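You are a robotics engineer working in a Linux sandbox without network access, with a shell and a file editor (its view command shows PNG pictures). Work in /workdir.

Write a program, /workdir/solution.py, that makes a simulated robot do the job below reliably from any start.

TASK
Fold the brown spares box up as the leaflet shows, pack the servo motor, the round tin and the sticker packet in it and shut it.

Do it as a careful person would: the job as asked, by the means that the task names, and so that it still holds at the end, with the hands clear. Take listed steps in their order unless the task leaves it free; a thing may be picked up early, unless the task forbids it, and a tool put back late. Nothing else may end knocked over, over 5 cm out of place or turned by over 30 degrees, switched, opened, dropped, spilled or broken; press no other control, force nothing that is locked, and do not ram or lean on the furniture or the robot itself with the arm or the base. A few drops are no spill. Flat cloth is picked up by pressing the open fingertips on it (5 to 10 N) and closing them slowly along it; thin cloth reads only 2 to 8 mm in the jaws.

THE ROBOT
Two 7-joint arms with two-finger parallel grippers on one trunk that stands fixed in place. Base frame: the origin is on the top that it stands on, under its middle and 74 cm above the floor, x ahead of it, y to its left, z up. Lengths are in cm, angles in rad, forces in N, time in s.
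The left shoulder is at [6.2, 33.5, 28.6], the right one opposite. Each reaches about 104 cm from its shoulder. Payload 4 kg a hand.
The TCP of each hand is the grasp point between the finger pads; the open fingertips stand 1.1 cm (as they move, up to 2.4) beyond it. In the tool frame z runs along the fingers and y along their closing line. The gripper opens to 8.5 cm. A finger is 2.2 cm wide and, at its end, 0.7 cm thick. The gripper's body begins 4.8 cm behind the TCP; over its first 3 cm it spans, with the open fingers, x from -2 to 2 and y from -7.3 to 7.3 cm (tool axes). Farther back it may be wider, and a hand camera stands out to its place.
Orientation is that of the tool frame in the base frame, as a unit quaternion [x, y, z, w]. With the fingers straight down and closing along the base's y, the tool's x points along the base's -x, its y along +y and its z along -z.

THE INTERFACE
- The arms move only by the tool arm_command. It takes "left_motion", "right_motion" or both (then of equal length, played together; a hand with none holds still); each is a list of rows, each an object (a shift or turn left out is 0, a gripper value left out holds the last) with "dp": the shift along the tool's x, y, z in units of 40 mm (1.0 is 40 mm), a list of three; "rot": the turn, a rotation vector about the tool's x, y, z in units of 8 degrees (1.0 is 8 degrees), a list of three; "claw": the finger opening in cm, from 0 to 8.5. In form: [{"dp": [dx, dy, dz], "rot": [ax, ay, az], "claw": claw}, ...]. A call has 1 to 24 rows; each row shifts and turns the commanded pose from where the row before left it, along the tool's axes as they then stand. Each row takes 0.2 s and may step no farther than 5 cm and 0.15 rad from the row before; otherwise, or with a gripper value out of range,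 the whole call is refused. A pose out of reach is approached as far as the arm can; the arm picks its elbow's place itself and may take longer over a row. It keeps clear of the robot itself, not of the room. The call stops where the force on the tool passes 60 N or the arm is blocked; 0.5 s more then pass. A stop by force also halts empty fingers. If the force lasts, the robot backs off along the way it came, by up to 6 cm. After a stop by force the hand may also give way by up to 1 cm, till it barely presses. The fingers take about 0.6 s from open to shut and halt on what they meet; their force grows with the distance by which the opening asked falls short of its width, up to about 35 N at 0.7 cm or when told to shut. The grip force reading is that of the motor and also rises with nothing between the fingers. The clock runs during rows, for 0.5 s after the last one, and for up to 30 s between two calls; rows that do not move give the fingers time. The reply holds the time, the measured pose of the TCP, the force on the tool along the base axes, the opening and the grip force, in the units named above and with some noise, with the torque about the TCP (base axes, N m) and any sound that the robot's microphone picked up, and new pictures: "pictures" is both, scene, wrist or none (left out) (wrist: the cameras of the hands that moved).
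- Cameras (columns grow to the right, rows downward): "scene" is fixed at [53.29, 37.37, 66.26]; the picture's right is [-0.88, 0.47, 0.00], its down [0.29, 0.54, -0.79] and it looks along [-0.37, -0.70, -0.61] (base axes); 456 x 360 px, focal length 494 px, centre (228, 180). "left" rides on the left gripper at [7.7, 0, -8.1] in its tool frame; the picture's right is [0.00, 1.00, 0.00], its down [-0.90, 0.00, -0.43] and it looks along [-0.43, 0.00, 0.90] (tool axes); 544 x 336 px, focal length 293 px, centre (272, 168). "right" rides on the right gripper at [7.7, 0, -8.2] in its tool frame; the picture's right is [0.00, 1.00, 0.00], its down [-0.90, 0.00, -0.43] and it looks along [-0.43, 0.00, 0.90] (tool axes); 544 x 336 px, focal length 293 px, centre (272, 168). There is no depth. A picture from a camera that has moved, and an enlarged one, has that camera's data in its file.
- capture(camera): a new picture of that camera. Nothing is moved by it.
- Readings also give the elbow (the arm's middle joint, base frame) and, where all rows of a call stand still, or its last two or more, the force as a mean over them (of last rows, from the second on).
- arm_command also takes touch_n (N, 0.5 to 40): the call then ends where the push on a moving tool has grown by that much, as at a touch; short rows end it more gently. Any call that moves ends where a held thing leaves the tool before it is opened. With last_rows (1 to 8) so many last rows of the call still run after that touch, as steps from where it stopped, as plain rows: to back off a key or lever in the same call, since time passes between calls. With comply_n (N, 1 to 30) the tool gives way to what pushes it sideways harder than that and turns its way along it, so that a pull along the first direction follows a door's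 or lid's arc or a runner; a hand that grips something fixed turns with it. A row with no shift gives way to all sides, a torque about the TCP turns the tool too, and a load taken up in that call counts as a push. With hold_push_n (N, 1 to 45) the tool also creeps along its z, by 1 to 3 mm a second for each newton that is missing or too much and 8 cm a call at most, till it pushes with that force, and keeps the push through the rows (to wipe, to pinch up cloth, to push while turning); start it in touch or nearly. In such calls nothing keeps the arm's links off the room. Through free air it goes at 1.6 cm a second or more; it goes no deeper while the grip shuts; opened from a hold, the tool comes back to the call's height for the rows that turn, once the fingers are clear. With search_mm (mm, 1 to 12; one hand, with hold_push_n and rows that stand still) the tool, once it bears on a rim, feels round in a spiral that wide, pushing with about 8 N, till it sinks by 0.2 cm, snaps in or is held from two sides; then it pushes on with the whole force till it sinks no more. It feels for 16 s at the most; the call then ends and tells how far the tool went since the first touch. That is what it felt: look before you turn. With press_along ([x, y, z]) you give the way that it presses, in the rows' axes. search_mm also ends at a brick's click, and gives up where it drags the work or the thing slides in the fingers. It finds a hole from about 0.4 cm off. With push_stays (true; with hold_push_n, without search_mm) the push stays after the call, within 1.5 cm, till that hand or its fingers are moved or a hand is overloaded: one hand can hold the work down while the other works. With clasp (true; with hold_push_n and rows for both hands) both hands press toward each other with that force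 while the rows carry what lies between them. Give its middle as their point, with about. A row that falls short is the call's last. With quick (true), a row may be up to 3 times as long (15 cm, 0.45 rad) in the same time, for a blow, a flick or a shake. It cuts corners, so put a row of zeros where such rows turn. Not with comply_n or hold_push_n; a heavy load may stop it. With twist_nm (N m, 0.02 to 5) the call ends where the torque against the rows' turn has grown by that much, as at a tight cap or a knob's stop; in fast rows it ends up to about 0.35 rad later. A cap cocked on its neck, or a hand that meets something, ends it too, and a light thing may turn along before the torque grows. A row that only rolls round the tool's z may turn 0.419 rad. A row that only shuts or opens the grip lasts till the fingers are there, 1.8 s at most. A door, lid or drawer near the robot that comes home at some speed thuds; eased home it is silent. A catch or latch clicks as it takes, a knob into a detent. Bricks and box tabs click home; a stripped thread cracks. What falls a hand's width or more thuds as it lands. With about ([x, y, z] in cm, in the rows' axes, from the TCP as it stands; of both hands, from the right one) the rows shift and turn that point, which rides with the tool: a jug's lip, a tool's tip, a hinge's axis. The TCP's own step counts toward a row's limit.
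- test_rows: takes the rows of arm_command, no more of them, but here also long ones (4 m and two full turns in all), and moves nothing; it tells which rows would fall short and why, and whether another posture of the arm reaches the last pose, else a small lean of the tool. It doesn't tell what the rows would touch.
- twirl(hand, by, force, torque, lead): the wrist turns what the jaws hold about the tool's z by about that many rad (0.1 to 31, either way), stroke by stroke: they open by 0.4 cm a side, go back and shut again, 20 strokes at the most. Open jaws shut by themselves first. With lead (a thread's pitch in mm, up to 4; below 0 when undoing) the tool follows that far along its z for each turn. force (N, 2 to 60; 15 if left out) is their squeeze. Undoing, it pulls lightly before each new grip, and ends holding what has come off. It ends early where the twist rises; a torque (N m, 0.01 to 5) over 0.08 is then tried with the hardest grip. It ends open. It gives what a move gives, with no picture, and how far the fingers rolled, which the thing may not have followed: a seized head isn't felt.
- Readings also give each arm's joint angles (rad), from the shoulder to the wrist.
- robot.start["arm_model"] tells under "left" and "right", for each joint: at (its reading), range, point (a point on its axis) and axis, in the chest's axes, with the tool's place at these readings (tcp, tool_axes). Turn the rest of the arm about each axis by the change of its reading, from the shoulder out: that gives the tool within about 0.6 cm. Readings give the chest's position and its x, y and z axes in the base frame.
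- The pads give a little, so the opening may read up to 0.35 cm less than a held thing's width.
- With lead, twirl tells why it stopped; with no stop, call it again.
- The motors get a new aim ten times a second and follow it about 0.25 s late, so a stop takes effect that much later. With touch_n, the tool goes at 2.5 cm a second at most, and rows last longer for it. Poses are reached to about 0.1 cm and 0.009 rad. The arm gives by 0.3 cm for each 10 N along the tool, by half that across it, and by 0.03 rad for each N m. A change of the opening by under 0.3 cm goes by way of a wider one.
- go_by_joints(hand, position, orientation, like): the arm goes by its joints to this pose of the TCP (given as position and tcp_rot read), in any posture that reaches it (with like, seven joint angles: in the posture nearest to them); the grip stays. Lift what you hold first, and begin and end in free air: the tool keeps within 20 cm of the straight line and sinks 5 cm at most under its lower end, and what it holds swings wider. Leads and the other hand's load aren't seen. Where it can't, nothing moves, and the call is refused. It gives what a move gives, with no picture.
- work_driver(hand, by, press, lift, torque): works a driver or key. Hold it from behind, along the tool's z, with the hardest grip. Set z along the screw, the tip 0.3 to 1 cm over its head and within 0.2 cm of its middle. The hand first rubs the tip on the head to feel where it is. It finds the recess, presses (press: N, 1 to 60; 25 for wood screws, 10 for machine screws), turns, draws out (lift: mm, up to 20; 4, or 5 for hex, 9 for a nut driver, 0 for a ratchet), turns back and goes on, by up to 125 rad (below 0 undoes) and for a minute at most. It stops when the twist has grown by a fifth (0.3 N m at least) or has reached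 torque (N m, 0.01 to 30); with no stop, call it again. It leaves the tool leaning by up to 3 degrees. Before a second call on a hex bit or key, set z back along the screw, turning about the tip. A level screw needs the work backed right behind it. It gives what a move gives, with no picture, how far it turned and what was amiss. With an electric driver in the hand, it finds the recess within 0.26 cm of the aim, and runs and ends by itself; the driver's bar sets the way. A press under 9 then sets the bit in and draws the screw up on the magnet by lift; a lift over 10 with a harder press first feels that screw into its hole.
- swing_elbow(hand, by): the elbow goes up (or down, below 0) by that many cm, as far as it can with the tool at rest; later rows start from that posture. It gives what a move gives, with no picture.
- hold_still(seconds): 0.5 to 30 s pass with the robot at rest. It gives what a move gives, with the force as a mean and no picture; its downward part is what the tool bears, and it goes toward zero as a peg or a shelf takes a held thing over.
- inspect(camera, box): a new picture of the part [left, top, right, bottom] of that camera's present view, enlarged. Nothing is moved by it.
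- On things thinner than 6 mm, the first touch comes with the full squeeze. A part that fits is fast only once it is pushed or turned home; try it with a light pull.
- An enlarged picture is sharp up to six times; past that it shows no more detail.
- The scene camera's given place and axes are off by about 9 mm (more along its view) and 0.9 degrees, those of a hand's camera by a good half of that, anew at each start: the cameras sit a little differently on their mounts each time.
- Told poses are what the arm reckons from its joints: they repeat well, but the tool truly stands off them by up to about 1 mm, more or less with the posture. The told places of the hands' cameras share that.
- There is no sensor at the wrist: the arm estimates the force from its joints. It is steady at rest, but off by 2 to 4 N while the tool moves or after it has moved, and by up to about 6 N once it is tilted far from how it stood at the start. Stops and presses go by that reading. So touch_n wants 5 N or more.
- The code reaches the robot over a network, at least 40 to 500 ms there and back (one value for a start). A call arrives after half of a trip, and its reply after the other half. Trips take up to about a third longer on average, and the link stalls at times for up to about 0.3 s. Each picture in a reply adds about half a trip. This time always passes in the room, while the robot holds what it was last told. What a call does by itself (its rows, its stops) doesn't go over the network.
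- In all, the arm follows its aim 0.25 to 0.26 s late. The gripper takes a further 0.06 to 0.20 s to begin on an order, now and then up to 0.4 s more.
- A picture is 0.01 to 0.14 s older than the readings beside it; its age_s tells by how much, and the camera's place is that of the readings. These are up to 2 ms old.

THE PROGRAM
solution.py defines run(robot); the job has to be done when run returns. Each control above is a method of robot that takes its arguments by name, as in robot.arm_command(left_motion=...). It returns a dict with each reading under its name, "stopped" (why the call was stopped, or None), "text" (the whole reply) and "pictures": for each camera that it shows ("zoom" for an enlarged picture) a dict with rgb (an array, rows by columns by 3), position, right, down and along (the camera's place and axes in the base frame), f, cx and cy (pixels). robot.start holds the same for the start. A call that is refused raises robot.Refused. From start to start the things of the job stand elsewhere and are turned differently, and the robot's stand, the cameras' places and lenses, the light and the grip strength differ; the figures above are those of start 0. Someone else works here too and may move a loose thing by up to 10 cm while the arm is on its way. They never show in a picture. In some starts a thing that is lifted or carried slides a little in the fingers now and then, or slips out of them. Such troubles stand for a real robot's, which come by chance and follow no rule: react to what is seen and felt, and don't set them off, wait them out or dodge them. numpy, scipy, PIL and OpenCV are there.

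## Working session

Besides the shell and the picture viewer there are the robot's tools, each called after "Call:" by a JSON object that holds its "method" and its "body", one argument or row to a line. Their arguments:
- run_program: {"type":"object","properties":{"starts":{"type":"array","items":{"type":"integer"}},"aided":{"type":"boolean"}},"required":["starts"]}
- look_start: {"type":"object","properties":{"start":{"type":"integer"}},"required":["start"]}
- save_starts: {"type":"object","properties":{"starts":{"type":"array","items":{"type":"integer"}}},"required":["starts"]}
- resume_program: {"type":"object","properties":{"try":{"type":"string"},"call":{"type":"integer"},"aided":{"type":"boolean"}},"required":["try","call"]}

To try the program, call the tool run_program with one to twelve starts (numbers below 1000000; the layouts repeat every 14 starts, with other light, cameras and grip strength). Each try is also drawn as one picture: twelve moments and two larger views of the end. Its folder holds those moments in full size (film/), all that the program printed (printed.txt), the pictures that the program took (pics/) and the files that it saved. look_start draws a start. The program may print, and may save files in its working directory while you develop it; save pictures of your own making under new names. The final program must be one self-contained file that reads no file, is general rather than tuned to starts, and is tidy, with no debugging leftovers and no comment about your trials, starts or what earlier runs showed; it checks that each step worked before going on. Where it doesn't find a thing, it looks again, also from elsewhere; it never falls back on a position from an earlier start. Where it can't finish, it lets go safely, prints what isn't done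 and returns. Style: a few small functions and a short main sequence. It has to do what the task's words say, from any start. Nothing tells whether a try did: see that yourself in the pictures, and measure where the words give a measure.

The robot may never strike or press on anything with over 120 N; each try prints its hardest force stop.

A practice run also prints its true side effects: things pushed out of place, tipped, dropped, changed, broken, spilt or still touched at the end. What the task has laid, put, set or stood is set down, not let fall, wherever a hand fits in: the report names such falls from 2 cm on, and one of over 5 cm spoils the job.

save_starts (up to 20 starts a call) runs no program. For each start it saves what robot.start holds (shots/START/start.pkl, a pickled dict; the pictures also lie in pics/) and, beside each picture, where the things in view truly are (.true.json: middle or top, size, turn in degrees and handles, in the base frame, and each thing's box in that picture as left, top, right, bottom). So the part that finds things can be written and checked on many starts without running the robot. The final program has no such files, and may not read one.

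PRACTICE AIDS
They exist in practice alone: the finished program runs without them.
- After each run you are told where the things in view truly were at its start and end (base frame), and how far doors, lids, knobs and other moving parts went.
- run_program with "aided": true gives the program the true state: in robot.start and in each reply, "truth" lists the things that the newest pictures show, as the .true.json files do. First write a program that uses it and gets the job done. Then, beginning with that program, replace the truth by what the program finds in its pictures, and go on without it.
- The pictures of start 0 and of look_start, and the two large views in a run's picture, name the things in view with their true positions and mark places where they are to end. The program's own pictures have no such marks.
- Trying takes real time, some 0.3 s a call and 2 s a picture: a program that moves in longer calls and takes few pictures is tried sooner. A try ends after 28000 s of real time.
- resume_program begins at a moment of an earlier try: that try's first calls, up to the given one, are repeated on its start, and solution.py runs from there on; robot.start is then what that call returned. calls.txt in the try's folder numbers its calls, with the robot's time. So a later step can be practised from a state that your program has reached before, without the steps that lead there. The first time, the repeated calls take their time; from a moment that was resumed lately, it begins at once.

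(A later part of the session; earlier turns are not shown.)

```bash
cd /workdir; cat src/a_base.py src/b_arm.py
```

```text
"""Folds the brown spares box, packs the servo motor, the tin and the sticker packet in it and shuts it.

Lengths are in cm, angles in degrees. The box frame has its origin under the middle of the box's floor,
u toward the front wall, v along that wall and z up. A name's + or - tells its side in v.
The near arm, on whose side the box lies, works at -y; if that is the left arm, all poses are mirrored.
"""
from contextlib import suppress
from itertools import product
from typing import NamedTuple

import cv2
import numpy as np
from scipy.ndimage import gaussian_filter1d, map_coordinates
from scipy.optimize import least_squares
from scipy.spatial import KDTree
from scipy.spatial.transform import Rotation

U, V, UP = np.eye(3)
FRONT, SIDE, WALL, LID, FLAP = 7.46, 8.09, 5.31, 14.21, 4.65
UPPER_ARM, FOREARM, HAND = 42.08, 31.44, 30.95
FEET = np.array([(6, -33, 0), (0, 0, 0), (6, 33, 0)])  # of the near arm, the trunk and the far arm


class Trouble(Exception):
    """A step cannot be done."""


# ---------------------------------------------------------------- geometry

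def vec(*parts):
    return np.array(parts, float)


def cs(angle):
    return np.cos(np.radians(angle)), np.sin(np.radians(angle))


def level(azimuth):
    return vec(*cs(azimuth), 0)


def slope(angle):
    """The direction in the u-z plane that rises by this angle."""
    c, s = cs(angle)
    return vec(c, 0, s)


def azimuth_of(d):
    return np.degrees(np.arctan2(d[1], d[0]))


def turn(axis, angle):
    return Rotation.from_rotvec(np.radians(angle) * axis).as_matrix()


def hand_axes(camera, lean=0, toward=None):
    """Fingers down with the camera at this azimuth, then the wrist leant toward it, or toward another."""
    toward = camera if toward is None else toward
    return turn(level(toward + 90), lean) @ turn(UP, camera) @ np.diag([1.0, -1, -1])


def axes_from(x, z):
    return np.column_stack([x, np.cross(z, x), z])


class Way(NamedTuple):
    """A waypoint: the TCP's place, the tool's axes and the opening."""
    p: np.ndarray
    R: np.ndarray
    claw: float

    def moved(self, shift):
        return self._replace(p=self.p + shift)

    def wrist(self):
        return self.back(HAND).p

    def back(self, distance):
        return self.moved(-distance * self.R[:, 2])

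    def above(self, height):
        return self.moved(UP * max(0, height - self.p[2]))

    def opened(self, claw):
        return self._replace(claw=claw)

    def mirrored(self, flip):
        return Way(self.p * flip, self.R * np.outer(flip, flip), self.claw)


def tip_way(p, R, claw=0, at=(0, 0, 0)):
    """The waypoint that puts a point of the tool, measured from between the fingertips, on p."""
    reach = 5.7 * np.sqrt(1 - (claw / 11.4 - 0.11) ** 2) - 3.305
    return Way(np.asarray(p, float) - R @ (np.asarray(at) + reach * UP), R, claw)


class Frame:
    """Where the box lies on the table."""

    def __init__(self, x, y, azimuth):
        self.pose = vec(x, y, azimuth)
        self.origin, self.azimuth, self.R = vec(x, y, 0), azimuth, turn(UP, azimuth)

    def point(self, p):
        return self.origin + self.shift(p)

    def shift(self, d):
        return np.asarray(d, float) @ self.R.T

    def local(self, p):
        return (p - self.origin) @ self.R

    def moved(self, d):
        return Frame(*self.point(d)[:2], self.azimuth)

    def toward(self, other, share):
        return Frame(*self.pose + share * (other.pose - self.pose))

    def way(self, p, R, claw=0, at=(0, 0, 0)):
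        return tip_way(self.point(p), self.R @ R, claw, at)

    def tcp_way(self, p, R, claw=0):
        return Way(self.point(p), self.R @ R, claw)


ORIGIN = Frame(0, 0, 0)


# ---------------------------------------------------------------- arms

class Arm:
    """One arm with its hand and camera; aim is the pose last commanded."""

    def __init__(self, robot, name, side):
        self.robot, self.name, self.side = robot, name, side
        self.shoulder = vec(6, 33 * side, 28.58)
        self.flip = vec(1, side if name == "left" else -side, 1)
        self.mount = np.zeros(6)
        self.clicks = 0
        self.call("hold_still", seconds=0.5)
        self.aim = self.pose

    def call(self, control, **arguments):
        try:
            reply = getattr(self.robot, control)(**arguments)
        except self.robot.Refused as refusal:
            raise Trouble(f"a move of the {self.name} arm was refused: {refusal}") from refusal
        self.note(reply)
        return reply

    def note(self, reply):
        axes = Rotation.from_quat(reply[self.name + "_tcp_rot"]).as_matrix()
        self.pose = Way(vec(*reply[self.name + "_position"]), axes, reply[self.name + "_opening"]).mirrored(self.flip)
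        self.clicks += reply["text"].count("click")

    def settle(self):
        self.aim = self.pose.opened(self.aim.claw)

    def spare_reach(self, wrists):
        """How much nearer to the shoulder or farther from it the wrist could be."""
        span = np.linalg.norm(wrists - self.shoulder, axis=-1)
        return np.minimum(span - 24.4, UPPER_ARM + FOREARM - 0.2 - span)

    def elbow_up(self, wrists):
        """The upper arm's heading and pitch and the elbow's bend that put the wrist there, in rad."""
        x, y, z = np.moveaxis(wrists - self.shoulder, -1, 0)
        span = np.clip(np.linalg.norm([x, y, z], axis=0), 12, UPPER_ARM + FOREARM - 0.1)
        rise = np.arccos((UPPER_ARM ** 2 + span ** 2 - FOREARM ** 2) / (2 * UPPER_ARM * span))
        elbow = np.arccos((span ** 2 - UPPER_ARM ** 2 - FOREARM ** 2) / (2 * UPPER_ARM * FOREARM))
        return np.arctan2(y, x), np.arctan2(np.hypot(x, y), z) - rise, elbow

    def upper_arm(self, wrists):
        """The middle of the upper arm."""
        heading, pitch, _ = self.elbow_up(wrists)
        direction = np.sin(pitch) * np.cos(heading), np.sin(pitch) * np.sin(heading), np.cos(pitch)
        return self.shoulder + UPPER_ARM / 2 * np.stack(direction, -1)

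    def posture(self, way):
        """The joint angles for a waypoint with the elbow up."""
        heading, pitch, elbow = self.elbow_up(way.wrist())
        forearm = Rotation.from_euler("ZY", [heading, pitch + elbow])
        roll, bend, spin = (forearm.inv() * Rotation.from_matrix(way.R * vec(-1, -1, 1))).as_euler("ZYZ")
        return vec(-self.side * heading, pitch, 0, elbow, self.side * roll, bend, self.side * spin)

    def jump(self, way):
        """Goes by the joints through free air, which also sets the elbow up again."""
        p, R, _ = way.mirrored(self.flip)
        reply = self.call("go_by_joints", hand=self.name, position=p.tolist(),
                          orientation=Rotation.from_matrix(R).as_quat().tolist(), like=self.posture(way).tolist())
        self.settle()
        if reply["stopped"]:
            raise Trouble(f"the {self.name} arm was {reply['stopped']}")

    def rows(self, ways):
        ways = [way.mirrored(self.flip) for way in (self.aim, *ways)]
        return [{"dp": ((b.p - a.p) @ a.R / 4).tolist(),
                 "rot": (Rotation.from_matrix(a.R.T @ b.R).as_rotvec(degrees=True) / 8).tolist(),
                 "claw": float(np.clip(b.claw, 0, 8.5))} for a, b in zip(ways, ways[1:])]

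    def run(self, ways, **options):
        """Sends one row for each waypoint. Returns why the call stopped, or None."""
        reply = self.call("arm_command", **{self.name + "_motion": self.rows(ways)}, **options)
        self.aim = ways[-1]
        if "out of reach" in reply["text"] and np.linalg.norm(self.pose.p - self.aim.p) > 1:
            self.settle()
            raise Trouble(f"a pose is out of the {self.name} arm's reach")
        return reply["stopped"]

    def go(self, *path, step=2.0, swing=0.12, holding=False, **options):
        """Moves through the waypoints. Returns False if a thing being held was lost on the way."""
        ways = subdivide(self.aim, path, step, swing)
        while ways:
            stopped = self.run(ways[:24], **options)
            if not stopped:
                ways = ways[24:]
                continue
            self.settle()
            if "held thing left" not in stopped:
                raise Trouble(f"a move was {stopped}")
            if holding:
                return False
            row = int(stopped.split("row ")[1].split()[0])
            ways = subdivide(self.aim, ways[row - 1:], 4.5, 0.145)
        return True

    def grip(self, claw, rows=3):
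        self.go(*[self.aim.opened(claw)] * rows)
        return self.pose.claw

    def holds_card(self):
        return 0.08 < self.pose.claw < 0.5

    def touch(self, direction, depth, force=6):
        """Feels along a direction. Returns whether it met something."""
        start = self.aim
        ways = subdivide(start, [start.moved(direction * depth)], max(0.25, depth / 23), 0.1)
        stopped = self.run(ways, touch_n=force)
        if stopped:
            self.aim = start.moved(direction * ((self.pose.p - start.p) @ direction))
        return bool(stopped)

    def press(self, force, stay=True, rows=5):
        down = -UP @ self.aim.R * self.flip
        self.go(*[self.aim] * rows, hold_push_n=force, push_stays=stay, press_along=down.tolist())
        self.settle()

    def rise(self, height=16):
        self.go(self.aim.above(height), step=3)

    def enter(self, way, height=18):
        """From free air to over the waypoint and down on it."""
        self.jump(way.above(height))
        self.go(way.above(height), way, step=3)

    def let_go(self, wider=1.2):
        """Sets down what the hand carries, opens it and draws it back."""
        self.settle()
        if self.aim.claw == 0 and self.pose.claw > 1.5:
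            self.touch(-UP, self.pose.p[2] - 1, 5)
        self.grip(min(self.pose.claw + wider, 8.5))
        self.go(self.aim.back(6), self.aim.back(6).above(16))

    def wait(self, seconds):
        self.call("hold_still", seconds=seconds)

    def stand_at(self, post):
        if np.linalg.norm(self.pose.p - post.p) > 1:
            self.jump(post)
            self.grip(8.5)

    def view(self, post=None):
        """A picture from where the hand is, or from this waypoint."""
        if post:
            self.stand_at(post)
        return View(self.robot.capture(camera=self.name)["pictures"][self.name], self.mount, self.flip)


def subdivide(start, path, step, swing, least=1):
    """Waypoints along the path that lie no more than step cm and swing rad apart."""
    ways = []
    for end in path:
        shift, spin = end.p - start.p, Rotation.from_matrix(start.R.T @ end.R).as_rotvec()
        count = max(least, int(np.ceil(max(np.linalg.norm(shift) / step, np.linalg.norm(spin) / swing))))
        for share in np.arange(1, count + 1) / count:
            ways.append(Way(start.p + share * shift, start.R @ Rotation.from_rotvec(share * spin).as_matrix(), end.claw))
        start = end
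    return ways


def go_together(arms, ends):
    """Moves both hands in step, each to its waypoint."""
    count = max(len(subdivide(arm.aim, [end], 2, 0.1)) for arm, end in zip(arms, ends))
    motions = {arm.name + "_motion": arm.rows(subdivide(arm.aim, [end], 2, 0.1, count)) for arm, end in zip(arms, ends)}
    reply = arms[0].call("arm_command", **motions)
    for arm, end in zip(arms, ends):
        arm.note(reply)
        arm.aim = arm.pose.opened(end.claw) if reply["stopped"] else end
    if reply["stopped"] and "held thing left" not in reply["stopped"]:
        raise Trouble(f"the arms were {reply['stopped']}")
```

```bash
cd /workdir; cat src/d_fold.py
```

```text
# ---------------------------------------------------------------- folding the tray

def hold_down(arm, box, u, v, camera, lean, toward=None):
    """Presses the card on the table with the shut fingers till the hand is moved again."""
    R = hand_axes(camera, lean, toward)
    lowest = -np.sign(R[2].round(2)) * vec(1.1, 0.7, 0)
    arm.enter(box.way((u, v, 1.3), R, 0, lowest))
    if not arm.touch(-UP, 2):
        raise Trouble("no table under the hand that holds the card down")
    arm.press(16)


def pinch(arm, what):
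    arm.grip(0)
    if not arm.holds_card():
        raise Trouble(f"the {arm.name} hand did not get hold of {what}")


def drag_card(arm, box, goal):
    """Slides the flat card toward the goal under the open fingertips, a little too far since they slip and give."""
    places = [(u, 8.2, 1) for u in (-10, -4.5, -2, 2)]
    at = next((place for place in places if box.point(place)[0] > 19), places[-1])
    arm.enter(box.way(at, hand_axes(0), 7.5))
    arm.touch(-UP, 2)
    arm.press(9, stay=False, rows=3)
    shift, twist = goal.point(at) - box.point(at), goal.azimuth - box.azimuth
    end = Way(arm.aim.p + 1.08 * shift + np.clip(shift / 2, -0.2, 0.2),
              turn(UP, 1.03 * twist + np.clip(1.5 * twist, -3.2, 3.2)) @ arm.aim.R, 7.5)
    arm.go(end, step=1.5, swing=0.05, hold_push_n=9)
    arm.settle()
    arm.rise()


def side_grip(arm, box, claw=0):
    """The waypoint for pinching the upright side on this arm's hand from above."""
    return box.tcp_way((2, arm.side * SIDE, 4.3), hand_axes(180, 22) if arm.side > 0 else hand_axes(0), claw)


def shift_tray(arms, box, goal):
    """Slides the box to the goal by a side, with the first of these arms that reaches well."""
    def spare(arm):
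        ways = side_grip(arm, box).above(18), side_grip(arm, box), side_grip(arm, goal)
        return min(2, *[arm.spare_reach(way.wrist()) for way in ways])

    arm = max(arms, key=spare)
    arm.enter(side_grip(arm, box, 4))
    pinch(arm, "the side")
    arm.go(side_grip(arm, goal), step=1.5, swing=0.05)
    arm.grip(3)
    arm.rise()


def peel_side(arm, box):
    """Feels for the side's edge on the table and lifts it by friction along its arc."""
    out = arm.side * V
    arm.enter(box.way(out * (SIDE + WALL + 0.9) + UP, hand_axes(90 * arm.side), 0, (-1.1, 0, 0)))
    arm.touch(-UP, 2, 5)
    if not arm.touch(box.shift(-out), 2):
        return arm.rise()
    arc = []
    for angle in np.linspace(0, 62, 9):
        (c, s), bite = cs(angle), np.interp(angle, (0, 60), (0.55, 0.3))
        arc.append(arm.pose.opened(0).moved(box.shift(out * ((WALL - bite) * c - WALL) + UP * (WALL - bite / 2) * s)))
    arm.go(*arc, step=0.8)


def fold_side(arm, holder, box, angle_now):
    """Folds the side on this arm's hand well past upright, so that it springs back to upright."""
    def at(v, z, lean):
        return box.way((0, arm.side * (SIDE + v), z), hand_axes(90 * arm.side, lean), 0, (-1.1, 0, 0))

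    hold_down(holder, box, 0, 4 * holder.side, 90 * holder.side, 20)
    if angle_now < 22:
        peel_side(arm, box)
    else:
        arm.enter(at(6.5, 6, 10))
    over = [at(4.3 * c + 0.1 * s, 0.1 + 4.3 * s - 0.1 * c, 8) for c, s in map(cs, (105, 120, 130, 140, 148))]
    arm.go(at(5.8, 4.7, 10), at(5.8, 1.7, 32), step=1.5)
    arm.go(at(3, 1.9, 32), at(1.5, 2.9, 25), at(0.1, 3.8, 15), *over, step=0.8)
    arm.wait(20)
    arm.go(over[1], at(0.1, 3.8, 15), at(3, 4.5, 10), at(3, 14, 10), step=1.5)
    holder.rise()


def sweep_ear(arm, box, end, side, camera, lean=0):
    """Sweeps an ear (end: 1 front, -1 back) round its upright crease with one finger of the open hand."""
    across, along = vec(-0.766, -0.643), vec(0.643, -0.766)
    path = []
    for angle, radius, claw in ((-31, 5.3, 8.5), (-15, 5.3, 8), (0, 5.3, 7), (16, 5.3, 5.5), (33, 5.3, 4), (50, 5.3, 4), (70, 3.9, 4),
                                (90, 4.4, 4), (108, 4.6, 4), (125, 4.6, 4), (140, 4.6, 4), (150, 4.6, 4), (160, 4.6, 4)):
        c, s = cs(angle)
        p = vec(7.21, 8.2) + radius * vec(c, -s) + 0.1 * vec(s, c) + (1.1 if angle > 50 else -1.1) * along
        p += across * (claw / 2 + (0.7 if angle > 140 else 0))
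        R = hand_axes(camera, lean * np.interp(angle, (33, 50, 70), (1, 0.65, 0)))
        path.append(box.way((end * p[0], side * p[1], 0.7), R, claw))
    arm.enter(path[0], 15)
    arm.go(*path[1:], step=1.2)
    arm.wait(6)
    arm.go(*path[-2:5:-1])
    arm.rise()


def fold_back_ear(arm, holder, box):
    hold_down(holder, box, 5, 4.5 * holder.side, 90 * holder.side, 22)
    sweep_ear(arm, box, -1, arm.side, -90 - 40 * arm.side, 0 if arm.side > 0 else 20)
    holder.rise()


def fold_front_ear(far, near, box, side):
    hold_down(far, box, -10.5, 0, 180, 20, 160)
    sweep_ear(near, box, 1, side, -50 * side)
    far.rise()


def straighten_sides(arms, box):
    """Pushes the sides, which the sweeps have splayed, upright from both hands at once."""
    def beside(arm, v):
        return box.way((1.5, arm.side * v, 4), hand_axes(90 * arm.side, 20), 0, (-1.1, 0, 0))

    for arm in arms:
        arm.enter(beside(arm, 11))
    go_together(arms, [beside(arm, 9) for arm in arms])
    go_together(arms, [beside(arm, 8) for arm in arms])
    arms[0].wait(2)
    go_together(arms, [beside(arm, 11) for arm in arms])
    go_together(arms, [beside(arm, 13).above(16) for arm in arms])


def crease_front(arm, holder, box):
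    """Takes the inner wall from the side, where it overhangs the table, and creases it and the front wall."""
    def fork(wall, curl, aside=45, tilt=0, claw=0, depth=2.6, gap=0):
        out, (c, s) = slope(wall + curl), cs(aside)
        R = turn(out, -tilt) @ axes_from(-out * s - V * c, V * s - out * c)
        under = -np.sign(R[:, 1] @ slope(wall + curl + 90))
        edge = vec(FRONT, -7.7, 0.1) + WALL * slope(wall) + 0.49 * slope(wall + curl / 4) + (3.4 if aside > 65 else 4) * out
        return box.way(edge, R, claw, (0, under * (claw / 2 - gap), -depth))

    hold_down(holder, box, -4.5, 0.5, 180, 14, 150)
    arm.enter(fork(0, 0, 85, 36, 4.5, -2, 1.5))
    arm.go(fork(0, 0, 85, 36, 4.5, 2.3, 1), fork(10, 4, 85, 30, 3.5, 2.3, 0.1), fork(22, 8, 72, 26, 3, 2.3, 0.1),
           fork(32, 12, 60, 15, 2, 2.3, 0.1), fork(32, 22, 48, 0, 1.2, gap=0.4), step=1, swing=0.1)
    pinch(arm, "the inner wall")
    arm.go(*[fork(wall, curl) for wall, curl in ((30, 45), (28, 65), (27, 82), (27, 100))], step=1, swing=0.1)
    arm.wait(3)
    arm.go(*[fork(wall, curl) for wall, curl in ((42, 76), (60, 56), (76, 44))], step=1, swing=0.1)
    arm.go(fork(60, 45, claw=2.5, gap=1.2), fork(45, 45, claw=3.5, gap=1.7), fork(45, 45, claw=3.5, depth=-4, gap=1.7),
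           step=1, swing=0.1)
    arm.rise(18)
    holder.rise()


def tuck_front(arm, holder, box):
    """The front finger sets the front wall upright while the rear one rolls the inner wall down over the ears."""
    def jaw(u, z, claw=4.5):
        return box.way((u + claw / 2, -2, z), hand_axes(-90, 25), claw)

    hold_down(holder, box, -4.5, 0.5, 180, 14, 150)
    arm.enter(jaw(15, 7.6))
    arm.go(jaw(12.5, 8), jaw(10, 8.7), jaw(8.5, 8.7), jaw(7.1, 8.4), jaw(6.1, 7.95), jaw(5.5, 7.3), jaw(5.2, 6.3),
           jaw(4.9, 5.5), jaw(4.3, 5.2), jaw(3.5, 5.1), jaw(3.9, 4.5, 4), jaw(4.4, 3.8, 3.5), jaw(5, 3.1, 2.9),
           jaw(5.7, 2.4, 2), step=0.6)
    for z in (2.6, 3, 3.4):  # the hand rises as it shuts, since the tabs have to ride up on the floor
        arm.go(jaw(6.3, z - 0.4, 1.3), jaw(7.4, z, 0), step=0.6)
        if 0.3 < arm.grip(0) < 1:
            return holder.rise()
    raise Trouble("the inner wall did not roll over the ears")


def seat_front(far, near, box):
    """Presses the wall's top down and eases the pinch, so that the inner wall slides down till its tabs click home."""
    far.enter(box.way((7.2, 4.5, 7.2), hand_axes(0)))
    far.touch(-UP, 3, 5)
    for force, claw in ((24, 1.3), (12, 0), (30, 1.3), (12, 0), (34, 1.3), (8, 0), (40, 1.3), (12, 0)):
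        far.press(force)
        near.grip(claw)
        if far.clicks + near.clicks:
            break
    else:
        raise Trouble("the front wall's tabs did not click home")
    far.rise()
    near.grip(3)
    near.rise()


def lock_front(far, near, box):
    tuck_front(near, far, box)
    seat_front(far, near, box)


# ---------------------------------------------------------------- folding the lid

def lid_point(wall, lid, r, v=0, inward=0):
    """The point r along the lid, with the back wall and the lid folded by these angles."""
    return (vec(-FRONT, v, 0.1) + WALL * slope(180 - wall) + r * slope(180 - wall - lid)
            + inward * slope(90 - wall - lid))


def lid_grip(arm, box, claw, lift=0, forward=0):
    """The waypoint for pinching the upright lid from above, across the flap's crease."""
    return box.way((forward - FRONT, 4 * arm.side, 18.2 + lift), hand_axes(90 * arm.side, 27)).opened(claw)


def raise_back_wall(far, near, box, wall_now):
    """Tips the tray on its front edge, takes the lid with the near hand and lowers the tray in front of it."""
    def lift(tilt):
        return 2 * FRONT * cs(tilt)[1]

    def tipped(tilt, claw=0):
        R, grip = turn(V, tilt), side_grip(far, ORIGIN)
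        p = vec(-FRONT, 0, lift(tilt) + 0.02 * min(tilt, 10)) + R @ (grip.p + FRONT * U)
        return box.tcp_way(p, R @ grip.R, claw)

    def catch(lean, claw, deeper=0):
        c, s = cs(lean)
        return lid_grip(near, box, claw, lift(59) + 18.2 * (s - 1) + 0.15 - deeper, -18.2 * c)

    near.jump(box.tcp_way((-5, -20, 36), hand_axes(-90, 27)))
    far.enter(tipped(0, 3.5))
    pinch(far, "the side")
    far.go(*map(tipped, (10, 20, 35, 50, 59)), step=1.5, swing=0.1)
    leans = 90 + (wall_now - 32.5) * vec(1, 0.6, 0.12)
    near.go(catch(leans[0], 8.5, 0.7).back(9))
    near.go(catch(leans[0], 8.5, 0.7), catch(leans[1], 6.5, 0.5), catch(leans[2], 3), catch(90, 1.5), step=1.5)
    near.grip(0)
    tilt = 59
    while tilt > 26 and near.holds_card():
        tilt -= 8.5
        go_together((far, near), (tipped(tilt), lid_grip(near, box, 0, lift(tilt) + 0.35)))
    if not near.holds_card():
        near.let_go(7)
        pinch(far, "the side")
        far.go(*map(tipped, np.linspace(tilt, 0, 6)), step=1.5, swing=0.1)
        raise Trouble("the lid did not stay in the near hand")
    far.grip(3.5)
    far.go(far.aim.back(6), far.aim.moved(box.shift((6, 8, 14))))
    near.go(lid_grip(near, box, 0), step=1)


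def fold_wing(arm, box):
    """Sweeps the wing on this arm's side far inward, while the other hand holds the lid upright."""
    def at(u, v, z=14, lean=45):
        return box.way((u - FRONT, arm.side * (7.72 + v), z), hand_axes(0, lean, 75 * arm.side))

    path = []
    for angle, radius in ((-35, 4.2), (0, 3.7), (25, 3.7), (50, 3.7), (75, 3.8), (90, 3.9), (105, 2.8), (120, 3.6),
                          (138, 3.7), (163, 3.7)):
        c, s = cs(angle)
        path.append(at(radius * s - 0.1 * c + (1.1 if angle > 90 else -1.1), radius * c + 0.1 * s + 0.45))
    arm.jump(at(10, 8.5, 24, 24))
    arm.go(at(-3.6, 8.3, 17, 35), path[0], step=3)
    arm.go(*path[1:], step=1)
    arm.wait(8)
    arm.go(at(6.3, -3), at(12, 5, 22, 24))


def hand_lid_over(giver, taker, box):
    grip = lid_grip(taker, box, 3)
    taker.jump(grip.back(11).moved(box.shift(4 * taker.side * V)))
    taker.go(grip.back(11), grip)
    pinch(taker, "the lid")
    giver.grip(2.5)
    giver.go(giver.aim.back(10), giver.aim.back(10).moved(box.shift((8, 6 * giver.side, 0))))


def fold_flap(far, near, box):
    """With the flap in the far hand, lays the lid back and bends the flap forward."""
    def flap(wall, angle, claw=0):
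        out, (c, s) = slope(180 - wall - angle), cs(np.interp(angle, (0, 60), (22, 27)))
        return box.way(lid_point(wall, 0, LID, 2) + 1.5 * out, axes_from(V * c - out * s, -out * c - V * s)).opened(claw)

    hold_down(near, box, 2, -1, 0, 20, -40)
    far.grip(1.2)
    far.go(lid_grip(far, box, 1.2), flap(90, 0, 1.2), step=1)
    pinch(far, "the flap")
    far.go(*[flap(*angles) for angles in ((80, 15), (70, 32), (62, 50), (54, 66), (44, 82), (37, 95), (32, 105))],
            step=1.5, swing=0.1)
    far.wait(4)
    far.go(flap(32, 85), flap(32, 65), step=1.5)
    far.grip(3)
    far.go(far.aim.back(8), far.aim.back(8).moved(box.shift((0, 3, 5))), step=1.5)
    near.rise()


def corner_way(box, p, pitch=0, claw=8.5, aside=0):
    """The far hand astride the lid and its flap, with the rear pad's lower corner on p."""
    R = turn(V, pitch) @ hand_axes(90, 20 + 15 * aside)
    return box.way(p + (2.3 + 3 * aside) * V, R, claw, (1.1, -np.sign(R[0, 1]) * claw / 2, 0))


def shut_lid(far, near, box, wall_now):
    """Swings the lid over against the near hand, then tucks the flap in against that hand set behind the box."""
    def on_lid(rise, short=3.4):
        return lid_point(90, 90 - rise, LID - short, 0, -0.1)

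    def tuck(rise, flap):
        span = lid_point(90, 90 - rise, LID) + 3 * slope(rise - flap) + 0.1 * slope(rise - flap + 90) - on_lid(rise)
        return corner_way(box, on_lid(rise), np.degrees(np.arctan2(-span[2], span[0])), np.linalg.norm(span))

    front_stop = box.way((7.7, 0, 2.5), hand_axes(0, 45), 7.5, (-1.1, 0, 0))
    near.enter(front_stop.moved(box.shift(2 * U)), 14)
    near.go(front_stop, step=1)
    far.enter(corner_way(box, lid_point(wall_now, 0, 14.3) - vec(2, 0, 2.2), aside=1), 24)
    far.go(*[corner_way(box, lid_point(wall, 0, 14.3) - vec(0.1, 0, 2.1), aside=np.interp(wall, (66, 90), (1, 0.2)))
              for wall in np.linspace(wall_now, 90, 7)], step=1)
    far.go(*[corner_way(box, on_lid(*place)) for place in ((82, 2.4), (72, 2.7), (60, 3.1), (50, 3.4))], step=1)
    near.go(front_stop.moved(box.shift((4, -4, 0))), front_stop.moved(box.shift((4, -20, 10))))
    far.go(corner_way(box, on_lid(40), 5), corner_way(box, on_lid(32), 8), step=1)
    back_stop = box.way((-7.7, -1.5, 3.2), hand_axes(180), 7.5, (-1.1, 0, 0))
    near.jump(back_stop.moved(box.shift((0, -13, 14))))
    near.go(*[back_stop.moved(box.shift(d)) for d in ((-2, -5, 8), (-1.3, 0, 1), (0, 0, 0))])
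    far.go(corner_way(box, on_lid(25), 8, 7), *[tuck(*angles) for angles in (
        (25, 70), (25, 85), (25, 97), (25, 108), (21, 108), (17, 106), (13, 100))], step=0.7, swing=0.06)
    far.grip(5.2)
    far.go(*[corner_way(box, on_lid(rise), pitch, 5.2) for rise, pitch in ((13, 10), (13, 0), (6, -4), (0, -6))],
            step=0.7, swing=0.06)
    far.wait(3)
    far.rise()
    near.go(back_stop.moved(box.shift((-1.3, 0, 1))), back_stop.moved(box.shift((-1, -6, 12))))
```

```bash
cd /workdir; cat src/f_main.py src/e_0room.py src/e_pack.py
```

```text
# ---------------------------------------------------------------- the job

WORK = Frame(34.8, -16.3, 0)
SPREAD = (13, 13, 36)


def posts(arm, site):
    """Where a hand's camera sees the site, as far as in reach: from its own side, the front and the other side."""
    ways = [site.tcp_way((u, v * arm.side, z), hand_axes(camera * arm.side, lean), 8.5)
            for u, v, z, camera, lean in ((-4, 18, 28, 90, 15), (8, 4, 26, 0, 5), (-4, -3, 28, -90, 0))]
    return [way for way in ways if arm.spare_reach(way.wrist()) > 0]


def expected(wanted, also):
    return dict(also, **{crease: np.mean(span) for crease, span in wanted.items()})


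class Job:
    """What is known of the box: where it lies, how far each crease is folded and where each step is to be done."""

    def __init__(self, robot):
        side = 1 if robot.start["left_position"][1] + robot.start["right_position"][1] < 0 else -1
        self.far, self.near = self.arms = (Arm(robot, "left", side), Arm(robot, "right", -side))[::side]
        self.box, self.fold = WORK, dict(FLAT)
        self.room, self.site, self.sites, self.things = None, WORK, {}, {}

    def views(self, count):
        """Pictures by both hands from so many of their posts, or with none from where they are."""
        if not count:
            return [arm.view() for arm in self.arms]
        for arm in self.arms[::-1]:
            with suppress(Trouble):
                arm.stand_at(posts(arm, self.site)[0])
        return [arm.view(post) for arm in self.arms for post in posts(arm, self.site)[count - 1::-1]]

    def look(self, creases=(), guesses=({},), holding=False):
        """Finds the box, near its last place or farther off, in one of the guessed shapes, and measures these creases."""
        for count in (0, 0) if holding else (1, 3):
            views, fits = self.views(count), []
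            for guess, moved in product(guesses, (False, True)):
                fold = {**self.fold, **guess}
                near = search_card(views, fold, self.box, SPREAD) if moved else self.box
                fits.append(measure_card(views, near, fold, creases))
                if fits[-1][2] > 0.82:
                    break
            box, fold, share = max(fits, key=lambda fit: fit[2])
            if share > 0.6:
                self.box, self.fold = box, fold
                return
        raise Trouble("the box is not seen in the shape that it should have")

    def calibrate(self, spread):
        """Finds the flat card and learns from it how the hands' cameras sit on their mounts. Returns the views."""
        views = self.views(3)
        near = fit_card(views, search_card(views, self.fold, self.box, spread), self.fold, (20, 10))[0]
        self.box, _, share = fit_card(views, near, self.fold, (10, 6, 3, 2, 2), [arm.mount for arm in self.arms])
        if share < 0.6:
            raise Trouble("the flat box is not seen clearly")
        return views

    def place(self, site):
        """Slides the box to a site, in legs so short that it is found again after each."""
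        self.site = site
        for leeway in np.linspace(0.9, 1.8, 8):
            if np.all(np.abs(self.box.pose - site.pose) < leeway * vec(1, 1, 3)):
                return
            goal = self.box.toward(site, 16 / max(np.linalg.norm(site.origin - self.box.origin), 16))
            at_sides = [arm for arm, side in ((self.near, "side-"), (self.far, "side+")) if self.fold[side] > 60]
            if at_sides:
                shift_tray(at_sides, self.box, goal)
            else:
                drag_card(self.far, self.box, goal)
            self.box = goal
            self.look()
        raise Trouble("the box would not slide to where both hands reach it")

    def step(self, name, action, wanted, also=(), tries=3, holding=False):
        """Does the action till each crease in wanted is seen within its range. Also tells other creases' new angles."""
        for _ in range(tries):
            if name in self.sites:
                self.place(self.sites[name])
            before, trouble = dict(self.fold), None
            try:
                action()
            except Trouble as error:
                if holding:
                    raise
                trouble = error
                self.let_go()
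            after = expected(wanted, also)
            self.look(list(wanted), (before, after) if trouble else (after, before), holding)
            if not trouble and all(low <= self.fold[crease] <= high for crease, (low, high) in wanted.items()):
                return
        raise trouble or Trouble(f"{name} would not fold")

    def let_go(self):
        """Frees both hands, a shut one that may be holding the card down last."""
        for arm in sorted(self.arms, key=lambda arm: -arm.pose.claw):
            with suppress(Trouble):
                arm.let_go(4)


class Rehearsal:
    """Takes the job's place to choose a site for each step and to gather the points that must be kept clear."""

    def __init__(self, job):
        self.far, self.near = self.arms = [StandIn(arm) for arm in job.arms]
        self.box, self.fold, self.room = ORIGIN, dict(job.fold), job.room
        self.start, self.usual, self.sites, self.busy = job.box, WORK, {}, []

    def look(self, *_, **__):
        pass

    def step(self, name, action, wanted, also=(), holding=False, **_):
        with suppress(Trouble):
            action()
        if holding:
            return
        site = self.sites[name] = choose_site(self.room, self.arms, self.fold, self.start, self.usual)
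        self.busy += [self.start.toward(site, share).point(card_points(self.fold)) for share in np.linspace(0, 1, 12)]
        for arm in self.arms:
            self.busy += [site.point(ball[:3]) for ball in np.vstack(arm.balls) if ball[2] - ball[3] < 2.2]
            arm.balls, arm.touches = [], []
        self.start = self.usual = site.moved(self.box.origin)
        self.box, self.fold = ORIGIN, {**self.fold, **expected(wanted, also)}


def clear_table(job, busy):
    """Sets aside the things to pack that lie in the way of the card or the hands, the longest first."""
    def lies_clear(points):
        return distances(points, np.vstack(busy)).min() > 0.8

    for name in sorted(job.things, key=lambda name: -KINDS[name].length):
        if not lies_clear(rim(KINDS[name], job.things[name])):
            move_thing(job, name, lies_clear, busy)
            job.look()


def lay_out(job):
    """Looks the table over, plans where each step has room and slides the card to the first site."""
    views = job.calibrate((24, 21, 78))
    job.things = sight_things(views)
    job.room = Room(views, job.box, job.things.values())
    rehearsal = Rehearsal(job)
    for stage in (fold_tray, fold_lid, shut_box):
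        stage(rehearsal)
    job.sites = rehearsal.sites
    clear_table(job, rehearsal.busy)
    job.place(next(iter(job.sites.values())))
    job.calibrate(SPREAD)


def fold_tray(job):
    far, near = job.arms
    for name, action, wanted in (
            ("the far side", lambda: fold_side(far, near, job.box, job.fold["side+"]), {"side+": (72, 104)}),
            ("the near side", lambda: fold_side(near, far, job.box, job.fold["side-"]), {"side-": (72, 104)}),
            ("the far back ear", lambda: fold_back_ear(far, near, job.box), {"side+": (60, 98), "back ear+": (78, 110)}),
            ("the near back ear", lambda: fold_back_ear(near, far, job.box), {"side-": (60, 98), "back ear-": (78, 110)}),
            ("the far front ear", lambda: fold_front_ear(far, near, job.box, 1), {"front ear+": (78, 110)}),
            ("the near front ear", lambda: fold_front_ear(far, near, job.box, -1), {"front ear-": (78, 110)}),
            ("the sides", lambda: straighten_sides(job.arms, job.box), {"side+": (81, 97), "side-": (81, 97)}),
            ("the front wall", lambda: crease_front(near, far, job.box), {"front wall": (20, 52), "inner wall": (25, 75)})):
        job.step(name, action, wanted)
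    far.clicks = near.clicks = 0
    job.step("the inner wall", lambda: lock_front(far, near, job.box), {"front wall": (80, 102)},
             {"wall top": 90, "inner wall": 90, "side+": 90, "side-": 90})


def crease_lid(job):
    """Raises the back wall and, with the lid held upright, folds the wings and then the flap."""
    (far, near), box = job.arms, job.box
    raise_back_wall(far, near, box, job.fold["back wall"])
    job.box = box.moved(1.1 * U)
    job.look(["back wall"], [{"back wall": 77, "lid": 13}], holding=True)
    for arm, holder, wing in ((far, near, "wing+"), (near, far, "wing-")):
        pinch(holder, "the lid")
        job.step(f"the {arm.name} wing", lambda: fold_wing(arm, box), {wing: (80, 112)}, holding=True)
        if arm is far:
            hand_lid_over(near, far, box)
    fold_flap(far, near, job.box)


def fold_lid(job):
    job.step("the wings and the flap", lambda: crease_lid(job),
             {"back wall": (15, 49), "wing+": (78, 114), "wing-": (78, 114), "flap": (40, 80)}, {"lid": 0}, tries=4)


def fill_box(job):
    """Slides the empty box to where it will be shut and packs the things clear of where wings and flap come down."""
    def lies_inside(points):
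        u, v, _ = job.box.local(points).T
        return -8 < u.min() and u.max() < 6.2 and np.abs(v).max() < 7

    job.place(job.sites.pop("the lid"))
    for name in KINDS:
        move_thing(job, name, lies_inside, (), job.box)


def shut_box(job):
    job.look(["back wall"])
    job.step("the lid", lambda: shut_lid(job.far, job.near, job.box, job.fold["back wall"]),
             {"back wall": (80, 100), "lid": (80, 100)}, {"flap": 88}, tries=1)
    if job.fold["back wall"] + job.fold["lid"] < 175:
        raise Trouble("the lid stands ajar")


def run(robot):
    job = Job(robot)
    stages = {"laying the card out": lay_out, "folding the tray": fold_tray, "folding the lid": fold_lid,
              "packing": fill_box, "shutting the box": shut_box}
    for done, stage in enumerate(stages.values()):
        try:
            stage(job)
        except Trouble as trouble:
            job.let_go()
            print(f"Not done: {', '.join(list(stages)[done:])} ({trouble}).")
            return
    print("The box is folded, packed and shut.")
# ---------------------------------------------------------------- room to work

class Room:
    """What bounds the work: the table's edge, the leaflet and how far along the edge things are seen to stand."""

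    def __init__(self, views, box, things):
        self.edge, self.leaflet = find_table_edge(views, box), find_leaflet(views)
        standing = [*FEET, *[thing.centre for thing in things], (self.leaflet or box).origin]
        self.ends = np.sort(self.edge.local(np.array(standing))[:, 1])[[0, -1]]

    def inside(self, points):
        """How far points lie within the table's edge."""
        return -self.edge.local(points)[..., 0]

    def between_ends(self, points):
        return np.ptp(self.ends) / 2 - np.abs(self.edge.local(points)[..., 1] - self.ends.mean())

    def gap(self, points, behind=7):
        """How far points are from the leaflet, and from the unseen room that begins so far behind it."""
        if not self.leaflet:
            return np.full(points.shape[:-1], np.inf)
        u, v, z = np.moveaxis(self.leaflet.local(points), -1, 0)
        ahead = (u - BOARD[0]) * BOARD_SLOPE[2] - z * BOARD_SLOPE[0]
        beside = np.linalg.norm(np.maximum([ahead, -u - BOARD[0], np.abs(v) - BOARD[1], z - BOARD[2]], 0), axis=0)
        return np.minimum(beside, u + BOARD[0] + behind)


def hand_balls(way):
    """Balls (x, y, z, radius) that fill the fingertips, the knuckles, the camera and last the wrist."""
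    tips = [(x, side * (way.claw / 2 + 0.35), 1, 0.45) for x in (-0.7, 0.7) for side in (-1, 1)]
    balls = vec(*tips, (0, 5, -5.5, 2), (0, -5, -5.5, 2), (7.8, 0, -8.8, 2.5), (6, 3, -13.6, 2.2), (6, -3, -13.6, 2.2),
                (0, 0, -11, 3.8), (0, 0, -20, 3.8), (0, 0, -HAND, 5))
    return np.column_stack([way.p + balls[:, :3] @ way.R.T, balls[:, 3]])


def card_points(fold, every=3):
    """Points along the panels' edges and within them, in the box frame."""
    outlines = panels(fold)
    within = [0.4 * corners + 0.6 * corners.mean(0) for corners in outlines.values()]
    return np.vstack([edge_dots(ORIGIN, outlines)[0][::every], *within])


class StandIn(Arm):
    """Takes an arm's place in a rehearsal: it moves nothing and notes where the hand would be and would touch down."""

    def __init__(self, arm):
        self.name, self.side, self.flip, self.shoulder = arm.name, arm.side, arm.flip, arm.shoulder
        self.clicks, self.balls, self.touches = 0, [], []

    @property
    def pose(self):
        return self.aim.opened(max(self.aim.claw, 0.4))

    def call(self, control, **arguments):
        return {"stopped": None, "text": ""}

    def note(self, reply):
        pass

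    def rows(self, ways):
        self.balls += map(hand_balls, ways[::-3])

    def jump(self, way):
        self.aim = way
        self.rows([way])

    def touch(self, direction, depth, force=6):
        self.touches.append(hand_balls(self.aim)[:4, :3].mean(0))
        self.jump(self.aim.moved(direction))
        return True


def choose_site(room, stand_ins, fold, start, usual):
    """Where the box is to lie for what was rehearsed: as usual or, if that is cramped, with more room near its start."""
    card, balls = card_points(fold), np.vstack([np.vstack(arm.balls) for arm in stand_ins])
    sunk = balls[balls[:, 2] - balls[:, 3] < -0.6]
    borne = [(6, v, 0) for v in (-7, 7)] if fold["front wall"] > 80 else [(3, 0, 0)]
    borne = vec(*borne, *[point for arm in stand_ins for point in arm.touches])

    def margin(placed):
        margins = [room.inside(placed(borne)) - 1, -room.inside(placed(sunk[:, :3])) - sunk[:, 3],
                   room.gap(placed(balls[:, :3])) - balls[:, 3]]
        margins += [room.gap(share * placed(card) + (1 - share) * start.point(card)) - 0.5 for share in (0.5, 1)]
        margins += [np.linalg.norm(placed(card) - foot, axis=2) - 4 for foot in FEET]
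        for arm in stand_ins:
            wrists = placed(np.array(arm.balls)[:, -1, :3])
            margins += [arm.spare_reach(wrists), room.gap(arm.upper_arm(wrists), 14) - 12]
        return np.hstack(margins).min(1)

    def score(placed):
        return np.minimum(margin(placed), 2.5) - np.linalg.norm(placed(card) - start.point(card), axis=2).mean(1) / 12

    if search(margin, usual, (0, 0, 0), (1, 1, 1))[1] > 1.2:
        return usual
    site, _ = search(score, Frame(34, -22, start.azimuth), (12, 14, 42), (2, 2, 6))
    return search(score, site, (3, 3, 20), (0.5, 0.5, 2))[0]


# ---------------------------------------------------------------- packing

class Kind(NamedTuple):
    """How a thing is found, its length and width, and its place in the box."""
    find: object
    length: float
    width: float
    slot: tuple


KINDS = {"servo motor": Kind(find_servo, 5.4, 4.2, (-3.3, -2.8)),
         "round tin": Kind(find_tin, 4.3, 4.3, (2.8, 0)),
         "sticker packet": Kind(find_packet, 5.5, 3.6, (-3.3, 2.8))}
LOOKOUTS = [Way(vec(*place), hand_axes(*angles), 8.5) for place, angles in (
    ((38, -32, 26), (0,)), ((30, -44, 26), (90, 20, -90)), ((28, -47, 24), (0, 12)), ((37, -27, 24), (-90,)))]


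def find_thing(arm, name, last):
    """Looks for a thing from where the hand is, over its last place and from elsewhere. Returns it and that view."""
    over_last = [Way(last.centre + vec(4, 0, 22), hand_axes(0), 8.5)] if last else []
    sightings = []
    for post in (None, *over_last, *LOOKOUTS):
        with suppress(Trouble):
            view = arm.view(post)
            sightings.append((KINDS[name].find(view), view))
        if sightings[-1][0].doubt < 1:
            break
    thing, view = min(sightings, key=lambda sighting: sighting[0].doubt)
    if thing.doubt > 2.7:
        raise Trouble(f"the {name} is nowhere to be seen")
    return thing, view


def sight_things(views):
    """The things that these views show well enough, by name."""
    best = {name: min(map(kind.find, views), key=lambda thing: thing.doubt) for name, kind in KINDS.items()}
    return {name: thing for name, thing in best.items() if thing.doubt < 2}


def rim(kind, thing):
    """Points round the top edge of a thing."""
    points = np.array([level(azimuth) for azimuth in range(0, 360, 30)])
    if kind.length > kind.width:
        points = np.clip(1.9 * points, -1, 1)
    return thing.centre + 2 * UP + points * vec(kind.length, kind.width, 0) / 2 @ turn(UP, thing.azimuth).T


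def distances(points, others):
    """How far each point is, seen from above, from the nearest of the others."""
    return KDTree(others[:, :2]).query(points[:, :2])[0]


def clearance(way, room, obstacles):
    """How near the hand comes to the leaflet or an obstacle when it goes straight down on the waypoint."""
    balls = hand_balls(way)
    gaps = balls[:, None, :3] - obstacles
    gaps[..., 2] = np.maximum(gaps[..., 2], 0)
    return (np.minimum(np.linalg.norm(gaps, axis=2).min(1), room.gap(balls[:, :3])) - balls[:, 3]).min()


def choose_grasp(arm, room, kind, thing, obstacles, least_lean):
    """The best grasp that is clear and in reach, its azimuth and whether the hand then also fits into the box."""
    grasps = []
    for twist, lean in product(range(0, 360, 90 if kind.length > kind.width else 20), range(least_lean, 45, 5)):
        azimuth, (c, s), width = thing.azimuth + twist, cs(lean), kind.length if twist % 180 else kind.width
        askew = abs((azimuth - azimuth_of(thing.centre - arm.shoulder) + 180) % 360 - 180)
        way = tip_way(thing.centre + UP * (0.35 + 1.1 * s) - 0.6 * s / c * level(azimuth), hand_axes(azimuth, lean), width)
        way, fits = way.opened(width + 2.2), lean <= 15 and width == kind.width
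        if askew < 110 and arm.spare_reach(way.wrist()) > 1.6:
            merit = min(clearance(way, room, obstacles), 0.8) + 0.4 * fits - lean / 60 - askew / 600
            grasps.append((merit, way, azimuth, fits))
    if not grasps:
        raise Trouble("a thing to pack lies out of reach")
    return max(grasps, key=lambda grasp: grasp[0])[1:]


def take(arm, kind, thing, way):
    """Checks from close above that the thing is still there, feels down and grips. Returns whether it has it."""
    arm.enter(way.moved(7 * UP).opened(8.5), 20)
    nearer = kind.find(arm.view())
    if nearer.doubt > 2 * max(thing.doubt, 1) or np.linalg.norm(nearer.centre - thing.centre) > 1.2:
        return False
    arm.go(way.moved(nearer.centre - thing.centre + 5 * UP))
    return not arm.touch(-UP, 5, 8) and arm.grip(0) > 1.5


def free_spot(room, kind, thing, obstacles, busy, lean):
    """The nearest clear spot on the table that is in reach of a hand leaning outward by this much."""
    spots, half = vec(*product(np.arange(14, 62, 0.5), np.arange(-54, 0, 0.5), [0])), kind.length / 2
    wrist = np.linalg.norm(spots - FEET[0], axis=1) + HAND * cs(lean)[1]
    spare = np.min([KDTree(obstacles).query(spots + 7 * UP)[0] - 7.2, room.gap(spots) - 8,
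                    distances(spots, np.vstack([obstacles, *busy])) - half - 2.8,
                    2 * (room.inside(spots) - half - 1.6), 2 * room.between_ends(spots), 3 * (wrist - 27)], axis=0)
    return spots[np.argmax(np.minimum(spare, 0) - np.linalg.norm(spots - thing.centre, axis=1) / 30)]


def carry(arm, way, thing, goal, twist, obstacles):
    """Carries a thing that was gripped at this waypoint to just over the goal, no higher than it has to."""
    passed = obstacles[distances(obstacles, np.linspace(thing.centre, goal, 30)) < 6]
    lift, R = UP * np.clip(2 + passed[:, 2].max(initial=0), 3, 7.5), turn(UP, twist)
    end = Way(goal + R @ (way.p - thing.centre), R @ way.R, 0)
    arm.go(arm.aim.moved(lift), end.moved(lift), end.moved(2 * UP), holding=True)


def move_thing(job, name, lies_well, busy, into=None):
    """Moves a thing till its rim lies well: into the box if the grasp fits in, else to a spot off the busy points."""
    arm, kind, least_lean = job.near, KINDS[name], 0 if into else 10
    for _ in range(10):
        thing, view = find_thing(arm, name, job.things.get(name))
        job.things[name] = thing
        if lies_well(rim(kind, thing)):
            return
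        others = [rim(KINDS[other], seen) for other, seen in {**job.things, **sight_things([view])}.items() if other != name]
        obstacles = np.vstack([job.box.point(card_points(job.fold, 1)), *others])
        way, azimuth, fits = choose_grasp(arm, job.room, kind, thing, obstacles, least_lean)
        if into and fits:
            goal, heading = into.point((*kind.slot, 0.2)), into.azimuth
        else:
            goal = free_spot(job.room, kind, thing, obstacles, busy, least_lean)
            heading = azimuth_of(goal - arm.shoulder)
        if take(arm, kind, thing, way):
            carry(arm, way, thing, goal, heading - azimuth, obstacles)
        arm.let_go()
    raise Trouble(f"the {name} could not be moved to its place")
```

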